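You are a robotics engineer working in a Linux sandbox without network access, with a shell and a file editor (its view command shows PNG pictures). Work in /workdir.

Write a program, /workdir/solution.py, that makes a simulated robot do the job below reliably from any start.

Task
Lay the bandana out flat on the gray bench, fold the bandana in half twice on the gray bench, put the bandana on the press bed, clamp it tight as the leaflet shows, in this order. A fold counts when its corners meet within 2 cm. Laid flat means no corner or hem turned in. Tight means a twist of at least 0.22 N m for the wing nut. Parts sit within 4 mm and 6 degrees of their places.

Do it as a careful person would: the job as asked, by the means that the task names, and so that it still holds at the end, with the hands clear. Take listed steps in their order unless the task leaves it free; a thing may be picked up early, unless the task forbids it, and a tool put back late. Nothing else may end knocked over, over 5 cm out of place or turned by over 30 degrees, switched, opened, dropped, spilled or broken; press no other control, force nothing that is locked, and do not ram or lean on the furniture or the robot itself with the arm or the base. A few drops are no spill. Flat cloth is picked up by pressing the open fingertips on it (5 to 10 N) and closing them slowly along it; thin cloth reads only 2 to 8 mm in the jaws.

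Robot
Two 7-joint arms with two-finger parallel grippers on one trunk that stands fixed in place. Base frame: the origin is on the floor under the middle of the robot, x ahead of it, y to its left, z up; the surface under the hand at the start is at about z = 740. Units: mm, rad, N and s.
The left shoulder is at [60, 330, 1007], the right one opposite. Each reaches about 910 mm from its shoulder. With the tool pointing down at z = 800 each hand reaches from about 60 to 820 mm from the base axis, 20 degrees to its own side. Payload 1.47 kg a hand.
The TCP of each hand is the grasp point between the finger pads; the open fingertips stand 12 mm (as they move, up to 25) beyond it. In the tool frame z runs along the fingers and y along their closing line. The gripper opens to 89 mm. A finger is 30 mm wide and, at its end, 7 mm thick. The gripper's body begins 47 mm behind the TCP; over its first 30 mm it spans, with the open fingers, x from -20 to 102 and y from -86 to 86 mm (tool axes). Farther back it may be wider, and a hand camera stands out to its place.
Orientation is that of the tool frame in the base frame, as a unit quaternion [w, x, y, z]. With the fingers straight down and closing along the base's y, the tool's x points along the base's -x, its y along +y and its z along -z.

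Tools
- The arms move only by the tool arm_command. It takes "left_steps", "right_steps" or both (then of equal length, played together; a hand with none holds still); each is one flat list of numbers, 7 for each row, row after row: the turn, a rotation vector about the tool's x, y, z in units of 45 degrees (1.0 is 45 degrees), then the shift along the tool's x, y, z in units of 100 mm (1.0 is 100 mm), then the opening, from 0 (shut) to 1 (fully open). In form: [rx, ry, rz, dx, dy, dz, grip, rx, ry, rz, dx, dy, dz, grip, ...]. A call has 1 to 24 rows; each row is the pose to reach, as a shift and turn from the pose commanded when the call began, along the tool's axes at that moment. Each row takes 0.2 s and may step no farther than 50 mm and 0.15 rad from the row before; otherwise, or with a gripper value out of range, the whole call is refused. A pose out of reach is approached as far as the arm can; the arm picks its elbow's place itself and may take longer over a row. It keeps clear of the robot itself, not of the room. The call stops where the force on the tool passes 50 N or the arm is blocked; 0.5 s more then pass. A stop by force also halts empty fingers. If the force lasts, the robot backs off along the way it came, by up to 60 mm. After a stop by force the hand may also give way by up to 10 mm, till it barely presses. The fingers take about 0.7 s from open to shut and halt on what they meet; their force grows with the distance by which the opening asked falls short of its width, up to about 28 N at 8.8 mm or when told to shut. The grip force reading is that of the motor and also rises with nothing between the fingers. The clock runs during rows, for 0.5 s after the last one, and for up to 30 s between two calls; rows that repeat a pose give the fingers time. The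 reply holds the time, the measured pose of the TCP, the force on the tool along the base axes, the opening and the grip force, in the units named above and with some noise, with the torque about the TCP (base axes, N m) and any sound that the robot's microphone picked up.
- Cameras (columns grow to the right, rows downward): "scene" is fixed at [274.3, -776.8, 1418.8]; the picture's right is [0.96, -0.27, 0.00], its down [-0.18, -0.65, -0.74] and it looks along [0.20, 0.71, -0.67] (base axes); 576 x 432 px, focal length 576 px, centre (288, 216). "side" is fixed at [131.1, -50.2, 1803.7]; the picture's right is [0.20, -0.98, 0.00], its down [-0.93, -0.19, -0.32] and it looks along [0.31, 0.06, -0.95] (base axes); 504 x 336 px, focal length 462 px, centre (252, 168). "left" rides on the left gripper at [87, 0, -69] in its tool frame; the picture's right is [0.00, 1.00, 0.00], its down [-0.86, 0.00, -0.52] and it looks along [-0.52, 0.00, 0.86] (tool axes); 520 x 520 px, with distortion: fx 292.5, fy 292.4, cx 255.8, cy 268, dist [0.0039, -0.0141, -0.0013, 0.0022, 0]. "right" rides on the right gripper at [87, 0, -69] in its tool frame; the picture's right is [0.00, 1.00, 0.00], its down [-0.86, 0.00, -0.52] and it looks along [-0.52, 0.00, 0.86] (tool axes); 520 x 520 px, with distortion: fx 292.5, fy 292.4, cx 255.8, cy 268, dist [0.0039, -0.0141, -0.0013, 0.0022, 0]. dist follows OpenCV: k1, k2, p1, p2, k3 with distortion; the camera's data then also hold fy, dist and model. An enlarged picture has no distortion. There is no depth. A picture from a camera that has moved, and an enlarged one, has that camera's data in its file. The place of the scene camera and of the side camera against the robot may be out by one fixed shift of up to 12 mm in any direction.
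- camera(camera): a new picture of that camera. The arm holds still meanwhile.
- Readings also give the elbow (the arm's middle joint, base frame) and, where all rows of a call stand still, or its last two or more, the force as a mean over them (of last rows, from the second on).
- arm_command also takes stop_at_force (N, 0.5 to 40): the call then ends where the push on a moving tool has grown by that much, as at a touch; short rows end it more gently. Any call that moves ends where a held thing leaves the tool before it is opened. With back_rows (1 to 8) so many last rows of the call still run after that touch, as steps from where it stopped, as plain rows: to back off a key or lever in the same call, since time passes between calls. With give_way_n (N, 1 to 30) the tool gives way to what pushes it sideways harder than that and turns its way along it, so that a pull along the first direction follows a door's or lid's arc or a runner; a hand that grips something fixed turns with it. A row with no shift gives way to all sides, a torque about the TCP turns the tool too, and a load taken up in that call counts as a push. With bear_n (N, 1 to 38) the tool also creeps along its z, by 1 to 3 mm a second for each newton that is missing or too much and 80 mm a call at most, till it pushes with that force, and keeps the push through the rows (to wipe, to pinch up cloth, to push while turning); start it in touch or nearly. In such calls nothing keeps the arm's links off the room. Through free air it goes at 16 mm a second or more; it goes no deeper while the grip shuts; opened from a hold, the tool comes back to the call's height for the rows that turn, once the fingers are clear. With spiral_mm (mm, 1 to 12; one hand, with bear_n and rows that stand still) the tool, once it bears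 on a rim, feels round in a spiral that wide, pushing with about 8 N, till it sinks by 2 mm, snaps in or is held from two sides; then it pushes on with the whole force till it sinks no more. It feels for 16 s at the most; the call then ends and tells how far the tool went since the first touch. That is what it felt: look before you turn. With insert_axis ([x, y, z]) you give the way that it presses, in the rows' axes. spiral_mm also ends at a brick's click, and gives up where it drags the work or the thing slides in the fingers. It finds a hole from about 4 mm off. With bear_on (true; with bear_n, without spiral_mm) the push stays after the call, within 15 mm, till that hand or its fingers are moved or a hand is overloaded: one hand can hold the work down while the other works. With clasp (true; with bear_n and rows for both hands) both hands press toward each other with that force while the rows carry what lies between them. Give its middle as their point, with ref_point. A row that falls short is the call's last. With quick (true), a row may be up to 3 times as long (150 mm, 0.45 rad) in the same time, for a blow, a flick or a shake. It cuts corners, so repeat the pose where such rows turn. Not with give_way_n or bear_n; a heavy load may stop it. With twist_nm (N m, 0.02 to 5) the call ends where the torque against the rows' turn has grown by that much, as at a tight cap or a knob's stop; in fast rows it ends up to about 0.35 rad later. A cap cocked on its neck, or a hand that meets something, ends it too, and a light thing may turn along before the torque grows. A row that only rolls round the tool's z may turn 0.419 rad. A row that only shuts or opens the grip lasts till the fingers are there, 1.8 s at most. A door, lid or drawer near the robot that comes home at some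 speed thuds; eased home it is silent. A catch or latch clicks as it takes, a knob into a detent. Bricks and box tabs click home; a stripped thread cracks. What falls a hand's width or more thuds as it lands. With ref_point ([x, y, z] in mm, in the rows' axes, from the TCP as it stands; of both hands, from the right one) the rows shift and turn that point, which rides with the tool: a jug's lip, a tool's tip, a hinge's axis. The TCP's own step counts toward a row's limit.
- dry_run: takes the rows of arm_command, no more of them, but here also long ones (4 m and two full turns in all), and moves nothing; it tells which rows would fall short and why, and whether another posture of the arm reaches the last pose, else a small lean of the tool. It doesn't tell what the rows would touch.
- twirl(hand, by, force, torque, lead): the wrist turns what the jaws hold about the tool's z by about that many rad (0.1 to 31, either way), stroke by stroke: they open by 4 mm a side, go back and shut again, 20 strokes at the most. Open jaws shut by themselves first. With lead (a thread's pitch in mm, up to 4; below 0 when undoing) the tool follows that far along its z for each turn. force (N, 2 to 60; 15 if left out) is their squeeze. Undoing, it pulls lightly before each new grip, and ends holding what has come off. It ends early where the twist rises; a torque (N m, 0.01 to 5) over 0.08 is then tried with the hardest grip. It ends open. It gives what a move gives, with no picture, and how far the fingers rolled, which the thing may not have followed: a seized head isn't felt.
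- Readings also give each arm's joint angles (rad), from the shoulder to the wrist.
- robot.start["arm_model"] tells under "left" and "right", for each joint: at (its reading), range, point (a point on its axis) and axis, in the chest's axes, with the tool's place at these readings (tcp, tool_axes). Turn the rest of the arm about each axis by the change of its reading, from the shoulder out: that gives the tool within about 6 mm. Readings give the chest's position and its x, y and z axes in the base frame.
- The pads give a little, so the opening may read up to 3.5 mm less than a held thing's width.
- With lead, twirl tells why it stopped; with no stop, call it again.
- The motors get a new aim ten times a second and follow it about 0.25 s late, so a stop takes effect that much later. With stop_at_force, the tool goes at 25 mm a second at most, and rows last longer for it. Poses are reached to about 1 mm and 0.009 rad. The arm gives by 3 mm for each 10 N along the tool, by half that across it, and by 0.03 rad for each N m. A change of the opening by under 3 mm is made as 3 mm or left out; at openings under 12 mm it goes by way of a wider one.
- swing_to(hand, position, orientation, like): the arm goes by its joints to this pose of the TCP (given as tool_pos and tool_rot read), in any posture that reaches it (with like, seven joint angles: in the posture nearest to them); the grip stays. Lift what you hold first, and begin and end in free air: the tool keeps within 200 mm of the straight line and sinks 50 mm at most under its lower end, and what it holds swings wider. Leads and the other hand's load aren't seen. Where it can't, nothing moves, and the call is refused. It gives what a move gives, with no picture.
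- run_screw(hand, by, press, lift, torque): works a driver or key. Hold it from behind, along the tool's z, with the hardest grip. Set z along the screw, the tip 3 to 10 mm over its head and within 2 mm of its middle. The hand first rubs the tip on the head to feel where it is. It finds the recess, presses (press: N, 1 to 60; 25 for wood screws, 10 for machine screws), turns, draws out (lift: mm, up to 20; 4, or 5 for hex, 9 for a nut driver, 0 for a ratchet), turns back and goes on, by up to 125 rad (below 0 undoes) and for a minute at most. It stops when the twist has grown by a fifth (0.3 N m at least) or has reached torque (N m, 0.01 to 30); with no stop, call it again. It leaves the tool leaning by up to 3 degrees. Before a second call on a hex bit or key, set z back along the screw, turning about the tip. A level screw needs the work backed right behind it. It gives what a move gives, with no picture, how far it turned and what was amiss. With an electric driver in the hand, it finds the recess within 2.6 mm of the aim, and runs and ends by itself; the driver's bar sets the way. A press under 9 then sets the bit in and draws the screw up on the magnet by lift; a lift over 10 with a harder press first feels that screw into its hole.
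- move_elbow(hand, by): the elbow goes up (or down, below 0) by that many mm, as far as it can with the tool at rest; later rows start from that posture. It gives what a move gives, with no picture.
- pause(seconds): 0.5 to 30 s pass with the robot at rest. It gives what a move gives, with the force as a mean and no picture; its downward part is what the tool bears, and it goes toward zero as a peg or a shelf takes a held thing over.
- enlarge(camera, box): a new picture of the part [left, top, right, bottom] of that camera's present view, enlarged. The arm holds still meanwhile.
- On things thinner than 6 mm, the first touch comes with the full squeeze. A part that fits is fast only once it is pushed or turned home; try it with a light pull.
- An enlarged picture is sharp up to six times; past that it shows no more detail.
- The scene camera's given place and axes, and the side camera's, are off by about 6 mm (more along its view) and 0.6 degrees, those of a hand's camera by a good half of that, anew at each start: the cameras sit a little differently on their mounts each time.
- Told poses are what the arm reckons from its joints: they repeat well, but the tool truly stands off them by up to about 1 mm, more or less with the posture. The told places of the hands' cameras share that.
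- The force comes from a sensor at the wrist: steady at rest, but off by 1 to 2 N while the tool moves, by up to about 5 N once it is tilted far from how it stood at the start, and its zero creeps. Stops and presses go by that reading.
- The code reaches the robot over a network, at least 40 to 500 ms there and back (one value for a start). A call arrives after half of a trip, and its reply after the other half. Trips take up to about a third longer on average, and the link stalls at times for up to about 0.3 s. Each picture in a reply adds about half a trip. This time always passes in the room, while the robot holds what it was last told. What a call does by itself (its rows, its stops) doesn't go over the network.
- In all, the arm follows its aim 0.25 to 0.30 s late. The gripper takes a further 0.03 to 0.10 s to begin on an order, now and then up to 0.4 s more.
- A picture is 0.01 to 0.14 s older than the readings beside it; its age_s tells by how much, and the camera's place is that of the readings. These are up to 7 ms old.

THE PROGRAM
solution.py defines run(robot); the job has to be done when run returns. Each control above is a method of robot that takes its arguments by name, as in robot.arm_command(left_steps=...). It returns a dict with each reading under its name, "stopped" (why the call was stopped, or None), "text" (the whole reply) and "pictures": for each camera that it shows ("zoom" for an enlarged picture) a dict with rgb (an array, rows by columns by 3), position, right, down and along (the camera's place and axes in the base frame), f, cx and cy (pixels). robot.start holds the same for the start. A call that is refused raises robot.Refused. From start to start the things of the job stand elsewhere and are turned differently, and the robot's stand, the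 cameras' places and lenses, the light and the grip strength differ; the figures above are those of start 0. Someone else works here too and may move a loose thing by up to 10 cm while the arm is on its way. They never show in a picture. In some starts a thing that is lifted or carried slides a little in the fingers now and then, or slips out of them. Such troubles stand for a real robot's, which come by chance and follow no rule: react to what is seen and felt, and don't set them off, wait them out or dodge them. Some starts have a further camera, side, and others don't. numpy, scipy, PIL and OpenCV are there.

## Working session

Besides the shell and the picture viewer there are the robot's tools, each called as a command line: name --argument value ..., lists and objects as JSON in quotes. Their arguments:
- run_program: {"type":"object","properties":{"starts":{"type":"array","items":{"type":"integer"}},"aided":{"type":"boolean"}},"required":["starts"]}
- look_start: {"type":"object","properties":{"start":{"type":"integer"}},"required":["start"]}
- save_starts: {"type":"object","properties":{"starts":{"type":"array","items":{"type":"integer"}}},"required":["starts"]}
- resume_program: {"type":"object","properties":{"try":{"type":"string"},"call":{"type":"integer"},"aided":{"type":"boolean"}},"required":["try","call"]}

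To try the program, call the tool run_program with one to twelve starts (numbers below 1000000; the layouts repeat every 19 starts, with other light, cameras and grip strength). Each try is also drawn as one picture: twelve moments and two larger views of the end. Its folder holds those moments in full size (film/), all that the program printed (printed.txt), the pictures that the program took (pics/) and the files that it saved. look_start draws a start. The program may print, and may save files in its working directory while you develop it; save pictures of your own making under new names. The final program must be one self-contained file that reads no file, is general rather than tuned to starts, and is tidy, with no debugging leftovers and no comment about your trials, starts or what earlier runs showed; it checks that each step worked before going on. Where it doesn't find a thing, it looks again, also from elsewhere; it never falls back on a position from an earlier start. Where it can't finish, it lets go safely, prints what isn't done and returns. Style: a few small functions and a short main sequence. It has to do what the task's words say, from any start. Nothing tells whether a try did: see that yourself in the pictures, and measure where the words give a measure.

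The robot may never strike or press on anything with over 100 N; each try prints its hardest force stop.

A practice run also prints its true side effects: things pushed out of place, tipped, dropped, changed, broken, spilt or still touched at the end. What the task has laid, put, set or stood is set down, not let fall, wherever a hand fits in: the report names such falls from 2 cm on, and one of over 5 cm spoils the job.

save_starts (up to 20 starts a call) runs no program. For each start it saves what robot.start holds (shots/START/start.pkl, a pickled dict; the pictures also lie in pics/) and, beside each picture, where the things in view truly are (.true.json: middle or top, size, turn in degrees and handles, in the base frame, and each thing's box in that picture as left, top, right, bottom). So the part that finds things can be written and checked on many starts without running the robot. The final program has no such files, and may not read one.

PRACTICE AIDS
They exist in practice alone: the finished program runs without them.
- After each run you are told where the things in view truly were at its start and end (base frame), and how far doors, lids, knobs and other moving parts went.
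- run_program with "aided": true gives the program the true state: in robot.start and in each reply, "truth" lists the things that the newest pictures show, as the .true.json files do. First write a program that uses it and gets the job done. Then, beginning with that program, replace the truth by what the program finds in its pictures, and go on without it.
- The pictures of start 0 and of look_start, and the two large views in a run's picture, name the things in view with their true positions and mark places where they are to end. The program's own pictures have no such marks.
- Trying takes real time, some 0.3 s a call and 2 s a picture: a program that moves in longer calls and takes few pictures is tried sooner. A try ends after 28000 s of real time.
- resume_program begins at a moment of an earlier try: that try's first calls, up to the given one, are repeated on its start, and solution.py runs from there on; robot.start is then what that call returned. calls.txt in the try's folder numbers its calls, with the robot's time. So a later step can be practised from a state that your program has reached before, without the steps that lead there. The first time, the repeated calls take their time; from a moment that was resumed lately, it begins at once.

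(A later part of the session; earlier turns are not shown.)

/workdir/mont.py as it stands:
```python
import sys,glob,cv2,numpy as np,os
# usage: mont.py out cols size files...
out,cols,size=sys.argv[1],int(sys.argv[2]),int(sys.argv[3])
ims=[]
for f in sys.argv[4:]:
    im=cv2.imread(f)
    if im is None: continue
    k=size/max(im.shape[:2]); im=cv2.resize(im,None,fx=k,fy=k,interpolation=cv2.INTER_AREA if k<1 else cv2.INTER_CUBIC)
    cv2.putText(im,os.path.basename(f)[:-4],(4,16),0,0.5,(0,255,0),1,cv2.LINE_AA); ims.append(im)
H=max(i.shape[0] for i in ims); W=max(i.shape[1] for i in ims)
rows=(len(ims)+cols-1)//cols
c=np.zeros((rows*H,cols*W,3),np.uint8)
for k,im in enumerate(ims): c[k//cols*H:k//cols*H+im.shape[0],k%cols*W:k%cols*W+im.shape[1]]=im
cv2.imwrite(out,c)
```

run_program --starts '[13,16,14,6,8,0,1,5,11,2,4,9]' --aided true

```text
start 13: the program ran to its end; ended at 822 s after 340 calls; force stops 0; side effects: none; picture: runs/034_start13/film.png
truly, at the start (base frame, mm): bandana middle [557.0, 69.0, 762.0], its own corners [[509.0, 167.0, 741.0], [551.0, 86.0, 741.0], [618.0, -32.0, 741.0], [529.0, 105.0, 786.0]], 18% lying open; gray bench top [718.0, 40.0, 740.0], turned -90.0 degrees; press bed top [533.0, -285.0, 756.0], turned -90.0 degrees; diamond resist plate middle [535.0, 311.0, 770.0], turned -94.0 degrees; pressure puck middle [406.0, 261.0, 757.0], turned -94.0 degrees; clamp bar middle [546.0, 445.0, 762.0], turned -94.0 degrees; stop collar middle [456.0, 387.0, 757.0], turned -94.0 degrees; steel washer middle [615.0, 244.0, 757.0], turned -94.0 degrees; stop collar middle [625.0, 374.0, 757.0], turned -94.0 degrees; steel washer middle [675.0, 240.0, 757.0], turned -94.0 degrees; wing nut middle [358.0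, 461.0, 750.0], turned -94.0 degrees; wing nut middle [828.0, 396.0, 748.0], turned 145.0 degrees; press parts board middle [538.0, 346.0, 750.0], turned -94.0 degrees; shibori press middle [533.0, -285.0, 782.0], turned -90.0 degrees; press leaflet middle [843.0, -87.0, 873.0], turned -81.0 degrees
truly, at the end (base frame, mm): bandana middle [525.0, -583.0, 763.0], its own corners [[520.0, -497.0, 745.0], [563.0, -571.0, 742.0], [603.0, -621.0, 741.0], [506.0, -571.0, 788.0]], 17% lying open; gray bench top [718.0, 40.0, 740.0], turned -90.0 degrees; press bed top [533.0, -285.0, 756.0], turned -90.0 degrees; diamond resist plate middle [534.0, -284.0, 777.0], turned -90.0 degrees; pressure puck middle [534.0, -284.0, 784.0], turned -94.0 degrees; clamp bar middle [534.0, -284.0, 801.0], turned -90.0 degrees; stop collar middle [674.0, -284.0, 760.0], turned -105.0 degrees; steel washer middle [393.0, -285.0, 810.0], turned -149.0 degrees; stop collar middle [394.0, -285.0, 760.0], turned -105.0 degrees; steel washer middle [674.0, -285.0, 810.0], turned -132.0 degrees; wing nut middle [393.0, -285.0, 822.0], turned 97.0 degrees; wing nut middle [828.0, 396.0, 748.0], turned 145.0 degrees; press parts board middle [545.0, 317.0, 750.0], turned -88.0 degrees; shibori press middle [533.0, -285.0, 782.0], turned -90.0 degrees
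exception, see log

start 16: the program ran to its end; ended at 1125 s after 433 calls; force stops 2, the hardest at 50 N; side effects: none; picture: runs/034_start16/film.png
truly, at the start (base frame, mm): bandana middle [492.0, 99.0, 761.0], its own corners [[387.0, 153.0, 741.0], [484.0, 126.0, 741.0], [546.0, -10.0, 745.0], [455.0, 128.0, 765.0]], 19% lying open; gray bench top [618.0, 90.0, 740.0], turned -90.0 degrees; press bed top [433.0, -235.0, 756.0], turned -90.0 degrees; diamond resist plate middle [445.0, 413.0, 770.0], turned -85.0 degrees; pressure puck middle [326.0, 342.0, 757.0], turned -85.0 degrees; clamp bar middle [433.0, 548.0, 762.0], turned -85.0 degrees; stop collar middle [354.0, 475.0, 757.0], turned -85.0 degrees; steel washer middle [535.0, 361.0, 757.0], turned -85.0 degrees; stop collar middle [524.0, 490.0, 757.0], turned -85.0 degrees; steel washer middle [595.0, 366.0, 757.0], turned -85.0 degrees; wing nut middle [253.0, 373.0, 750.0], turned 104.0 degrees; wing nut middle [696.0, 446.0, 748.0], turned 151.0 degrees; press parts board middle [442.0, 448.0, 750.0], turned -85.0 degrees; shibori press middle [433.0, -235.0, 782.0], turned -90.0 degrees; press leaflet middle [737.0, -10.0, 873.0], turned -92.0 degrees
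truly, at the end (base frame, mm): bandana middle [423.0, -528.0, 765.0], its own corners [[306.0, -497.0, 741.0], [452.0, -470.0, 741.0], [412.0, -588.0, 741.0], [386.0, -518.0, 780.0]], 17% lying open; gray bench top [618.0, 90.0, 740.0], turned -90.0 degrees; press bed top [432.0, -235.0, 756.0], turned -90.0 degrees; diamond resist plate middle [433.0, -234.0, 776.0], turned -90.0 degrees; pressure puck middle [433.0, -233.0, 784.0], turned -89.0 degrees; clamp bar middle [432.0, -234.0, 801.0], turned 90.0 degrees; stop collar middle [573.0, -234.0, 760.0], turned -85.0 degrees; steel washer middle [572.0, -234.0, 809.0], turned -120.0 degrees; stop collar middle [292.0, -235.0, 760.0], turned -83.0 degrees; steel washer middle [292.0, -234.0, 810.0], turned -155.0 degrees; wing nut middle [292.0, -235.0, 822.0], turned -10.0 degrees; wing nut middle [572.0, -235.0, 821.0], turned -4.0 degrees; shibori press middle [432.0, -235.0, 782.0], turned -90.0 degrees; press parts board middle [442.0, 448.0, 750.0], turned -85.0 degrees; press leaflet middle [737.0, -10.0, 873.0], turned -92.0 degrees

start 14: the program ran to its end; ended at 1146 s after 427 calls; force stops 0; side effects: none; picture: runs/034_start14/film.png
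truly, at the start (base frame, mm): bandana middle [439.0, -18.0, 763.0], its own corners [[331.0, 9.0, 741.0], [413.0, 1.0, 741.0], [553.0, -63.0, 741.0], [412.0, 11.0, 781.0]], 18% lying open; gray bench top [668.0, -10.0, 740.0], turned -90.0 degrees; press bed top [483.0, -335.0, 756.0], turned -90.0 degrees; diamond resist plate middle [509.0, 311.0, 770.0], turned -89.0 degrees; pressure puck middle [319.0, 256.0, 754.0], turned -1.0 degrees; clamp bar middle [507.0, 446.0, 762.0], turned -89.0 degrees; stop collar middle [423.0, 379.0, 757.0], turned -89.0 degrees; steel washer middle [595.0, 252.0, 757.0], turned -89.0 degrees; stop collar middle [593.0, 382.0, 757.0], turned -89.0 degrees; steel washer middle [655.0, 253.0, 757.0], turned -89.0 degrees; wing nut middle [295.0, 313.0, 748.0], turned 72.0 degrees; wing nut middle [646.0, 158.0, 748.0], turned -136.0 degrees; press parts board middle [508.0, 346.0, 750.0], turned -89.0 degrees; shibori press middle [483.0, -335.0, 782.0], turned -90.0 degrees; press leaflet middle [830.0, 15.0, 873.0], turned -94.0 degrees
truly, at the end (base frame, mm): bandana middle [463.0, -621.0, 763.0], its own corners [[361.0, -560.0, 741.0], [468.0, -620.0, 741.0], [581.0, -634.0, 741.0], [454.0, -608.0, 811.0]], 17% lying open; gray bench top [668.0, -10.0, 740.0], turned -90.0 degrees; press bed top [483.0, -335.0, 756.0], turned -90.0 degrees; diamond resist plate middle [484.0, -334.0, 776.0], turned -90.0 degrees; pressure puck middle [484.0, -334.0, 784.0], turned -15.0 degrees; clamp bar middle [484.0, -334.0, 801.0], turned -90.0 degrees; stop collar middle [624.0, -335.0, 760.0], turned -47.0 degrees; steel washer middle [622.0, -334.0, 809.0], turned -147.0 degrees; stop collar middle [342.0, -334.0, 760.0],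 turned -89.0 degrees; steel washer middle [343.0, -334.0, 810.0], turned -141.0 degrees; wing nut middle [343.0, -335.0, 822.0], turned 174.0 degrees; wing nut middle [623.0, -335.0, 821.0], turned 168.0 degrees; shibori press middle [483.0, -335.0, 782.0], turned -90.0 degrees; press parts board middle [508.0, 346.0, 750.0], turned -89.0 degrees; press leaflet middle [830.0, 15.0, 873.0], turned -94.0 degrees

start 6: the program ran to its end; ended at 1279 s after 561 calls; force stops 0; side effects: none; picture: runs/034_start6/film.png
truly, at the start (base frame, mm): bandana middle [450.0, 114.0, 761.0], its own corners [[373.0, 186.0, 741.0], [436.0, 114.0, 741.0], [547.0, 51.0, 741.0], [422.0, 130.0, 776.0]], 18% lying open; gray bench top [618.0, 90.0, 740.0], turned -90.0 degrees; press bed top [433.0, -235.0, 756.0], turned -90.0 degrees; diamond resist plate middle [417.0, 398.0, 770.0], turned -93.0 degrees; pressure puck middle [290.0, 344.0, 757.0], turned -93.0 degrees; clamp bar middle [424.0, 533.0, 762.0], turned -93.0 degrees; stop collar middle [336.0, 472.0, 757.0], turned -93.0 degrees; steel washer middle [499.0, 334.0, 757.0], turned -93.0 degrees; stop collar middle [505.0, 464.0, 757.0], turned -93.0 degrees; steel washer middle [559.0, 332.0, 757.0], turned -93.0 degrees; wing nut middle [241.0, 370.0, 756.0], turned 150.0 degrees; wing nut middle [649.0, 342.0, 748.0], turned -70.0 degrees; press parts board middle [419.0, 433.0, 750.0], turned -93.0 degrees; shibori press middle [433.0, -235.0, 782.0], turned -90.0 degrees
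truly, at the end (base frame, mm): bandana middle [424.0, -527.0, 761.0], its own corners [[386.0, -454.0, 741.0], [445.0, -541.0, 741.0], [512.0, -558.0, 741.0], [396.0, -517.0, 812.0]], 15% lying open; gray bench top [618.0, 90.0, 740.0], turned -90.0 degrees; press bed top [414.0, -186.0, 756.0], turned -79.0 degrees; diamond resist plate middle [407.0, 22.0, 754.0], turned -90.0 degrees; pressure puck middle [290.0, 344.0, 757.0], turned -93.0 degrees; clamp bar middle [424.0, 533.0, 762.0], turned -93.0 degrees; stop collar middle [276.0, -213.0, 760.0], turned -109.0 degrees; steel washer middle [499.0, 334.0, 757.0], turned -93.0 degrees; stop collar middle [551.0, -159.0, 760.0], turned -79.0 degrees; steel washer middle [559.0, 332.0, 757.0], turned -93.0 degrees; wing nut middle [239.0, 371.0, 756.0], turned 150.0 degrees; wing nut middle [649.0, 342.0, 748.0], turned -70.0 degrees; press parts board middle [419.0, 433.0, 750.0], turned -93.0 degrees; shibori press middle [414.0, -186.0, 782.0], turned -79.0 degrees; press leaflet middle [767.0, 12.0, 873.0], turned -104.0 degrees
exception, see log

start 8: the program ran to its end; ended at 919 s after 379 calls; force stops 0; side effects: none; picture: runs/034_start8/film.png
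truly, at the start (base frame, mm): bandana middle [566.0, 159.0, 764.0], its own corners [[467.0, 214.0, 743.0], [559.0, 161.0, 741.0], [671.0, 100.0, 741.0], [546.0, 163.0, 796.0]], 18% lying open; gray bench top [718.0, 190.0, 740.0], turned -90.0 degrees; press bed top [533.0, -135.0, 756.0], turned -90.0 degrees; diamond resist plate middle [528.0, 490.0, 770.0], turned -91.0 degrees; pressure puck middle [354.0, 392.0, 754.0], turned 96.0 degrees; clamp bar middle [531.0, 625.0, 762.0], turned -91.0 degrees; stop collar middle [445.0, 561.0, 757.0], turned -91.0 degrees; steel washer middle [612.0, 428.0, 757.0], turned -91.0 degrees; stop collar middle [615.0, 558.0, 757.0], turned -91.0 degrees; steel washer middle [672.0, 427.0, 757.0], turned -91.0 degrees; wing nut middle [348.0, 533.0, 756.0], turned -107.0 degrees; wing nut middle [763.0, 524.0, 748.0], turned -79.0 degrees; press parts board middle [529.0, 525.0, 750.0], turned -91.0 degrees; shibori press middle [533.0, -135.0, 782.0], turned -90.0 degrees
truly, at the end (base frame, mm): bandana middle [516.0, -421.0, 759.0], its own corners [[474.0, -329.0, 752.0], [525.0, -383.0, 740.0], [609.0, -426.0, 741.0], [445.0, -513.0, 739.0]], 24% lying open; gray bench top [718.0, 190.0, 740.0], turned -90.0 degrees; press bed top [533.0, -135.0, 756.0], turned -90.0 degrees; diamond resist plate middle [534.0, -135.0, 776.0], turned -90.0 degrees; pressure puck middle [533.0, -135.0, 784.0], turned 105.0 degrees; clamp bar middle [534.0, -135.0, 801.0], turned -90.0 degrees; stop collar middle [674.0, -135.0, 760.0], turned -91.0 degrees; steel washer middle [392.0, -135.0, 810.0], turned -158.0 degrees; stop collar middle [393.0, -134.0, 760.0], turned -91.0 degrees; steel washer middle [673.0, -135.0,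 810.0], turned 122.0 degrees; wing nut middle [393.0, -135.0, 821.0], turned -179.0 degrees; wing nut middle [673.0, -136.0, 821.0], turned 7.0 degrees; shibori press middle [533.0, -135.0, 782.0], turned -90.0 degrees; press parts board middle [529.0, 525.0, 750.0], turned -91.0 degrees; press leaflet middle [891.0, 82.0, 873.0], turned -106.0 degrees

start 0: the program ran to its end; ended at 315 s after 109 calls; force stops 0; side effects: none; picture: runs/034_start0/film.png
truly, at the start (base frame, mm): bandana middle [508.0, 29.0, 767.0], its own corners [[420.0, 99.0, 741.0], [506.0, 31.0, 741.0], [565.0, -64.0, 741.0], [513.0, 75.0, 779.0]], 17% lying open; gray bench top [618.0, -10.0, 740.0], turned -90.0 degrees; press bed top [433.0, -335.0, 756.0], turned -90.0 degrees; diamond resist plate middle [438.0, 283.0, 770.0], turned -85.0 degrees; pressure puck middle [319.0, 211.0, 757.0], turned -85.0 degrees; clamp bar middle [425.0, 417.0, 762.0], turned -85.0 degrees; stop collar middle [347.0, 345.0, 757.0], turned -85.0 degrees; steel washer middle [528.0, 230.0, 757.0], turned -85.0 degrees; stop collar middle [516.0, 360.0, 757.0], turned -85.0 degrees; steel washer middle [587.0, 236.0, 757.0], turned -85.0 degrees; wing nut middle [244.0, 289.0, 748.0], turned 0.0 degrees; wing nut middle [663.0, 260.0, 748.0], turned 60.0 degrees; press parts board middle [434.0, 317.0, 750.0], turned -85.0 degrees; shibori press middle [433.0, -335.0, 782.0], turned -90.0 degrees; press leaflet middle [770.0, -76.0, 873.0], turned -75.0 degrees
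truly, at the end (base frame, mm): bandana middle [439.0, -329.0, 760.0], its own corners [[445.0, -215.0, 760.0], [464.0, -223.0, 758.0], [440.0, -218.0, 766.0], [444.0, -216.0, 763.0]], 27% lying open; gray bench top [618.0, -10.0, 740.0], turned -90.0 degrees; press bed top [433.0, -335.0, 756.0], turned -90.0 degrees; diamond resist plate middle [438.0, 283.0, 770.0], turned -85.0 degrees; pressure puck middle [319.0, 211.0, 757.0], turned -85.0 degrees; clamp bar middle [425.0, 417.0, 762.0], turned -85.0 degrees; stop collar middle [347.0, 345.0, 757.0], turned -85.0 degrees; steel washer middle [528.0, 230.0, 757.0], turned -85.0 degrees; stop collar middle [516.0, 360.0, 757.0], turned -85.0 degrees; steel washer middle [587.0, 236.0, 757.0], turned -85.0 degrees; wing nut middle [244.0, 289.0, 748.0], turned 0.0 degrees; wing nut middle [663.0, 260.0, 748.0], turned 60.0 degrees; press parts board middle [434.0, 317.0, 750.0], turned -85.0 degrees; shibori press middle [433.0, -335.0, 782.0], turned -90.0 degrees

start 1: the program ran to its end; ended at 329 s after 129 calls; force stops 0; side effects: none; picture: runs/034_start1/film.png
truly, at the start (base frame, mm): bandana middle [399.0, 95.0, 760.0], its own corners [[308.0, 144.0, 742.0], [394.0, 98.0, 741.0], [501.0, 36.0, 741.0], [353.0, 109.0, 770.0]], 18% lying open; gray bench top [618.0, 90.0, 740.0], turned -90.0 degrees; press bed top [433.0, -235.0, 756.0], turned -90.0 degrees; diamond resist plate middle [433.0, 380.0, 770.0], turned -90.0 degrees; pressure puck middle [308.0, 320.0, 757.0], turned -90.0 degrees; clamp bar middle [433.0, 515.0, 762.0], turned -90.0 degrees; stop collar middle [348.0, 450.0, 757.0], turned -90.0 degrees; steel washer middle [518.0, 320.0, 757.0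], turned -90.0 degrees; stop collar middle [518.0, 450.0, 757.0], turned -90.0 degrees; steel washer middle [578.0, 320.0, 757.0], turned -90.0 degrees; wing nut middle [255.0, 393.0, 756.0], turned 98.0 degrees; wing nut middle [672.0, 339.0, 748.0], turned 33.0 degrees; press parts board middle [433.0, 415.0, 750.0], turned -90.0 degrees; shibori press middle [433.0, -235.0, 782.0], turned -90.0 degrees; press leaflet middle [747.0, 51.0, 873.0], turned -89.0 degrees
truly, at the end (base frame, mm): bandana middle [444.0, -236.0, 762.0], its own corners [[446.0, -128.0, 760.0], [450.0, -125.0, 758.0], [441.0, -126.0, 758.0], [436.0, -126.0, 760.0]], 25% lying open; gray bench top [618.0, 90.0, 740.0], turned -90.0 degrees; press bed top [433.0, -235.0, 756.0], turned -90.0 degrees; diamond resist plate middle [433.0, 380.0, 770.0], turned -90.0 degrees; pressure puck middle [308.0, 320.0, 757.0], turned -90.0 degrees; clamp bar middle [433.0, 515.0, 762.0], turned -90.0 degrees; stop collar middle [348.0, 450.0, 757.0], turned -90.0 degrees; steel washer middle [518.0, 320.0, 757.0], turned -90.0 degrees; stop collar middle [518.0, 450.0, 757.0], turned -90.0 degrees; steel washer middle [578.0, 320.0, 757.0], turned -90.0 degrees; wing nut middle [255.0, 393.0, 756.0], turned 98.0 degrees; wing nut middle [672.0, 339.0, 748.0], turned 33.0 degrees; press parts board middle [433.0, 415.0, 750.0], turned -90.0 degrees; shibori press middle [433.0, -235.0, 782.0], turned -90.0 degrees

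start 5: the program ran to its end; ended at 306 s after 115 calls; force stops 0; side effects: none; picture: runs/034_start5/film.png
truly, at the start (base frame, mm): bandana middle [513.0, 151.0, 763.0], its own corners [[399.0, 208.0, 751.0], [509.0, 167.0, 741.0], [604.0, 75.0, 741.0], [489.0, 162.0, 788.0]], 19% lying open; gray bench top [618.0, 140.0, 740.0], turned -90.0 degrees; press bed top [433.0, -185.0, 756.0], turned -90.0 degrees; diamond resist plate middle [439.0, 441.0, 770.0], turned -88.0 degrees; pressure puck middle [316.0, 377.0, 757.0], turned -88.0 degrees; clamp bar middle [434.0, 576.0, 762.0], turned -88.0 degrees; stop collar middle [351.0, 508.0, 757.0], turned -88.0 degrees; steel washer middle [526.0, 384.0, 757.0], turned -88.0 degrees; stop collar middle [521.0, 514.0, 757.0], turned -88.0 degrees; steel washer middle [586.0, 386.0, 757.0], turned -88.0 degrees; wing nut middle [245.0, 367.0, 748.0], turned 103.0 degrees; wing nut middle [635.0, 418.0, 750.0], turned -99.0 degrees; press parts board middle [437.0, 476.0, 750.0], turned -88.0 degrees; shibori press middle [433.0, -185.0, 782.0], turned -90.0 degrees; press leaflet middle [768.0, 194.0, 873.0], turned -86.0 degrees
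truly, at the end (base frame, mm): bandana middle [474.0, 128.0, 742.0], its own corners [[311.0, 293.0, 741.0], [309.0, -34.0, 741.0], [642.0, -32.0, 743.0], [644.0, 282.0, 742.0]], 98% lying open; gray bench top [618.0, 140.0, 740.0], turned -90.0 degrees; press bed top [433.0, -185.0, 756.0], turned -90.0 degrees; diamond resist plate middle [439.0, 441.0, 770.0], turned -88.0 degrees; pressure puck middle [316.0, 377.0, 757.0], turned -88.0 degrees; clamp bar middle [434.0, 576.0, 762.0], turned -88.0 degrees; stop collar middle [351.0, 508.0, 757.0], turned -88.0 degrees; steel washer middle [526.0, 384.0, 757.0], turned -88.0 degrees; stop collar middle [521.0, 514.0, 757.0], turned -88.0 degrees; steel washer middle [586.0, 386.0, 757.0], turned -88.0 degrees; wing nut middle [245.0, 367.0, 748.0], turned 103.0 degrees; wing nut middle [635.0, 418.0, 750.0], turned -99.0 degrees; shibori press middle [433.0, -185.0, 782.0], turned -90.0 degrees
exception, see log

start 11: the program ran to its end; ended at 429 s after 142 calls; force stops 0; side effects: none; picture: runs/034_start11/film.png
truly, at the start (base frame, mm): bandana middle [550.0, 53.0, 761.0], its own corners [[465.0, 128.0, 747.0], [525.0, 82.0, 741.0], [629.0, -33.0, 741.0], [534.0, 80.0, 779.0]], 18% lying open; gray bench top [718.0, 40.0, 740.0], turned -90.0 degrees; press bed top [533.0, -285.0, 756.0], turned -90.0 degrees; diamond resist plate middle [517.0, 334.0, 770.0], turned -87.0 degrees; pressure puck middle [395.0, 268.0, 757.0], turned -87.0 degrees; clamp bar middle [511.0, 469.0, 762.0], turned -87.0 degrees; stop collar middle [429.0, 400.0, 757.0], turned -87.0 degrees; steel washer middle [605.0, 278.0, 757.0], turned -87.0 degrees; stop collar middle [599.0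, 408.0, 757.0], turned -87.0 degrees; steel washer middle [665.0, 280.0, 757.0], turned -87.0 degrees; wing nut middle [366.0, 397.0, 758.0], turned -87.0 degrees; wing nut middle [810.0, 399.0, 748.0], turned -92.0 degrees; press parts board middle [516.0, 369.0, 750.0], turned -87.0 degrees; shibori press middle [533.0, -285.0, 782.0], turned -90.0 degrees
truly, at the end (base frame, mm): bandana middle [526.0, -288.0, 762.0], its own corners [[521.0, -176.0, 760.0], [537.0, -175.0, 758.0], [514.0, -183.0, 769.0], [494.0, -188.0, 758.0]], 27% lying open; gray bench top [718.0, 40.0, 740.0], turned -90.0 degrees; press bed top [533.0, -285.0, 756.0], turned -90.0 degrees; diamond resist plate middle [517.0, 334.0, 770.0], turned -87.0 degrees; pressure puck middle [395.0, 268.0, 757.0], turned -87.0 degrees; clamp bar middle [511.0, 469.0, 762.0], turned -87.0 degrees; stop collar middle [429.0, 400.0, 757.0], turned -87.0 degrees; steel washer middle [605.0, 278.0, 757.0], turned -87.0 degrees; stop collar middle [599.0, 408.0, 757.0], turned -87.0 degrees; steel washer middle [665.0, 280.0, 757.0], turned -87.0 degrees; wing nut middle [366.0, 397.0, 758.0], turned -87.0 degrees; wing nut middle [810.0, 399.0, 748.0], turned -92.0 degrees; press parts board middle [516.0, 369.0, 750.0], turned -87.0 degrees; shibori press middle [533.0, -285.0, 782.0], turned -90.0 degrees

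start 2: the program ran to its end; ended at 588 s after 230 calls; force stops 0; side effects: bandana is still touched; picture: runs/034_start2/film.png
truly, at the start (base frame, mm): bandana middle [485.0, 126.0, 765.0], its own corners [[379.0, 160.0, 747.0], [464.0, 137.0, 741.0], [597.0, 83.0, 741.0], [445.0, 159.0, 781.0]], 17% lying open; gray bench top [668.0, 140.0, 740.0], turned -90.0 degrees; press bed top [483.0, -185.0, 756.0], turned -90.0 degrees; diamond resist plate middle [481.0, 426.0, 770.0], turned -92.0 degrees; pressure puck middle [353.0, 371.0, 757.0], turned -92.0 degrees; clamp bar middle [486.0, 560.0, 762.0], turned -92.0 degrees; stop collar middle [399.0, 499.0, 757.0], turned -92.0 degrees; steel washer middle [563.0, 362.0, 757.0], turned -92.0 degrees; stop collar middle [568.0, 492.0, 757.0], turned -92.0 degrees; steel washer middle [623.0, 360.0, 757.0], turned -92.0 degrees; wing nut middle [291.0, 386.0, 748.0], turned 6.0 degrees; wing nut middle [678.0, 574.0, 748.0], turned 21.0 degrees; press parts board middle [482.0, 461.0, 750.0], turned -92.0 degrees; shibori press middle [483.0, -185.0, 782.0], turned -90.0 degrees; press leaflet middle [794.0, 74.0, 873.0], turned -82.0 degrees
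truly, at the end (base frame, mm): bandana middle [446.0, 109.0, 744.0], its own corners [[321.0, 274.0, 746.0], [590.0, 257.0, 762.0], [609.0, 1.0, 749.0], [306.0, 9.0, 745.0]], 78% lying open; gray bench top [668.0, 140.0, 740.0], turned -90.0 degrees; press bed top [483.0, -185.0, 756.0], turned -90.0 degrees; diamond resist plate middle [481.0, 426.0, 770.0], turned -92.0 degrees; pressure puck middle [353.0, 371.0, 757.0], turned -92.0 degrees; clamp bar middle [486.0, 560.0, 762.0], turned -92.0 degrees; stop collar middle [399.0, 499.0, 757.0], turned -92.0 degrees; steel washer middle [563.0, 362.0, 757.0], turned -92.0 degrees; stop collar middle [568.0, 492.0, 757.0], turned -92.0 degrees; steel washer middle [623.0, 360.0, 757.0], turned -92.0 degrees; wing nut middle [291.0, 386.0, 748.0], turned 6.0 degrees; wing nut middle [678.0, 574.0, 748.0], turned 21.0 degrees; shibori press middle [483.0, -185.0, 782.0], turned -90.0 degrees; press parts board middle [482.0, 461.0, 750.0], turned -92.0 degrees
exception, see log

start 4: the program ran to its end; ended at 646 s after 237 calls; force stops 0; side effects: bandana is still touched; picture: runs/034_start4/film.png
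truly, at the start (base frame, mm): bandana middle [431.0, 85.0, 762.0], its own corners [[334.0, 126.0, 747.0], [402.0, 83.0, 741.0], [537.0, 70.0, 741.0], [411.0, 100.0, 799.0]], 18% lying open; gray bench top [618.0, 90.0, 740.0], turned -90.0 degrees; press bed top [433.0, -235.0, 756.0], turned -90.0 degrees; diamond resist plate middle [416.0, 398.0, 770.0], turned -89.0 degrees; pressure puck middle [293.0, 335.0, 757.0], turned -89.0 degrees; clamp bar middle [359.0, 525.0, 762.0], turned 91.0 degrees; stop collar middle [329.0, 466.0, 757.0], turned -89.0 degrees; steel washer middle [503.0, 340.0, 757.0], turned -89.0 degrees; stop collar middle [499.0, 470.0, 757.0], turned -89.0 degrees; steel washer middle [563.0, 342.0, 757.0], turned -89.0 degrees; wing nut middle [266.0, 464.0, 758.0], turned -89.0 degrees; wing nut middle [647.0, 272.0, 748.0], turned 115.0 degrees; shibori press middle [433.0, -235.0, 782.0], turned -90.0 degrees; press parts board middle [415.0, 433.0, 750.0], turned -89.0 degrees; press leaflet middle [782.0, -29.0, 873.0], turned -96.0 degrees
truly, at the end (base frame, mm): bandana middle [493.0, 80.0, 742.0], its own corners [[662.0, -69.0, 742.0], [664.0, 224.0, 741.0], [329.0, 231.0, 741.0], [325.0, -60.0, 741.0]], 89% lying open; gray bench top [618.0, 90.0, 740.0], turned -90.0 degrees; diamond resist plate middle [416.0, 398.0, 770.0], turned -89.0 degrees; pressure puck middle [293.0, 335.0, 757.0], turned -89.0 degrees; clamp bar middle [359.0, 525.0, 762.0], turned 91.0 degrees; stop collar middle [329.0, 466.0, 757.0], turned -89.0 degrees; steel washer middle [503.0, 340.0, 757.0], turned -89.0 degrees; stop collar middle [499.0, 470.0, 757.0], turned -89.0 degrees; steel washer middle [563.0, 342.0, 757.0], turned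 -89.0 degrees; wing nut middle [266.0, 464.0, 758.0], turned -89.0 degrees; wing nut middle [647.0, 272.0, 748.0], turned 115.0 degrees; press leaflet middle [782.0, -29.0, 873.0], turned -96.0 degrees; shibori press middle [433.0, -235.0, 782.0], turned -90.0 degrees; press parts board middle [415.0, 433.0, 750.0], turned -89.0 degrees
exception, see log

start 9: the program ran to its end; ended at 295 s after 105 calls; force stops 0; side effects: none; picture: runs/034_start9/film.png
truly, at the start (base frame, mm): bandana middle [384.0, 149.0, 761.0], its own corners [[270.0, 156.0, 751.0], [372.0, 153.0, 741.0], [500.0, 115.0, 741.0], [340.0, 163.0, 778.0]], 18% lying open; gray bench top [618.0, 140.0, 740.0], turned -90.0 degrees; press bed top [433.0, -185.0, 756.0], turned -90.0 degrees; diamond resist plate middle [412.0, 426.0, 770.0], turned -87.0 degrees; pressure puck middle [291.0, 359.0, 757.0], turned -87.0 degrees; clamp bar middle [390.0, 595.0, 756.0], turned 87.0 degrees; stop collar middle [324.0, 491.0, 757.0], turned -87.0 degrees; steel washer middle [500.0, 371.0, 757.0], turned -87.0 degrees; stop collar middle [493.0, 501.0, 757.0], turned -87.0 degrees; steel washer middle [560.0, 374.0, 757.0], turned -87.0 degrees; wing nut middle [242.0, 457.0, 756.0], turned 141.0 degrees; wing nut middle [643.0, 405.0, 748.0], turned -73.0 degrees; press parts board middle [410.0, 461.0, 750.0], turned -87.0 degrees; shibori press middle [433.0, -185.0, 782.0], turned -90.0 degrees; press leaflet middle [762.0, 137.0, 873.0], turned -92.0 degrees
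truly, at the end (base frame, mm): bandana middle [469.0, 136.0, 741.0], its own corners [[624.0, -40.0, 742.0], [295.0, -20.0, 741.0], [312.0, 313.0, 741.0], [646.0, 286.0, 741.0]], 98% lying open; gray bench top [618.0, 140.0, 740.0], turned -90.0 degrees; press bed top [433.0, -185.0, 756.0], turned -90.0 degrees; diamond resist plate middle [412.0, 426.0, 770.0], turned -87.0 degrees; pressure puck middle [291.0, 359.0, 757.0], turned -87.0 degrees; clamp bar middle [390.0, 595.0, 756.0], turned 87.0 degrees; stop collar middle [324.0, 491.0, 757.0], turned -87.0 degrees; steel washer middle [500.0, 371.0, 757.0], turned -87.0 degrees; stop collar middle [493.0, 501.0, 757.0], turned -87.0 degrees; steel washer middle [560.0, 374.0, 757.0], turned -87.0 degrees; wing nut middle [242.0, 457.0, 756.0], turned 141.0 degrees; wing nut middle [643.0, 405.0, 748.0], turned -73.0 degrees; shibori press middle [433.0, -185.0, 782.0], turned -90.0 degrees
exception, see log
```

```bash
cd /workdir; ls; ls runs | tail -15; wc -l src/*.py; cat e.py; cat mk.sh show.sh sum.sh
```

```text
__pycache__
c_cloth_old.py
e.py
e_asm1.py
e_asm2.py
e_fold2.py
e_full.py
fake.py
kin.py
ld.py
lib0.py
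m1.py
m10.py
m11.py
m12.py
m13.py
m2.py
m3.py
m4.py
m5.py
m6.py
m7.py
m8.py
m9.py
mk.sh
mont.py
off1.py
pics
runs
shots
show.sh
solution.py
src
start0
sum.sh
t1.py
tr.py
v
031_start9
032_start3
033_start3
034_start0
034_start1
034_start11
034_start13
034_start14
034_start16
034_start2
034_start4
034_start5
034_start6
034_start8
034_start9
  332 src/a_base.py
  458 src/c_cloth.py
   65 src/d_see.py
  447 src/e_parts.py
   78 src/z_debug.py
 1380 total
CAP = 2400; VAR = {}
def job(robot):
    n = which(robot); arms = Arms(robot); shop = set_up(arms)
    if n in (13, 16, 14, 6, 8):
        clear_cloth(arms, shop.press); build_press(shop)
        arms.go('right', pose(shop.goal(None) + [0, 130], 880, -270, WIDE), pose(shop.goal(None) + [0, 130], 830, -270, WIDE, -50)); arms.picture('right')
        return
    VAR.update(lift=90, bite=(38, 30)[n % 2], slope=(10, 7)[n % 3 == 0]); log('VAR', VAR)
    persist(fold_bandana, Yard(arms, shop.goal(None)))
cd /workdir; cat src/*.py ${1:-e.py} > solution.py; python3 -m py_compile solution.py && date
#!/bin/bash
# show.sh cols size pattern [nth-last batch]
cd /workdir; n=$(ls runs | cut -d_ -f1 | sort -u | tail -${4:-1} | head -1)
python3 mont.py v/a.png $1 $2 $(for d in $(ls -dv runs/${n}_*); do ls -v $d/$3.png; done)
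#!/bin/bash
# sum.sh regex [nth-last]: one line per start
cd /workdir; n=$(ls runs | cut -d_ -f1 | sort -u | tail -${2:-1} | head -1)
for d in $(ls -dv runs/${n}_*); do echo "${d#runs/}: $(grep -E "$1" $d/log.txt | cut -c1-${W:-60} | tr '\n' ';')"; done
```

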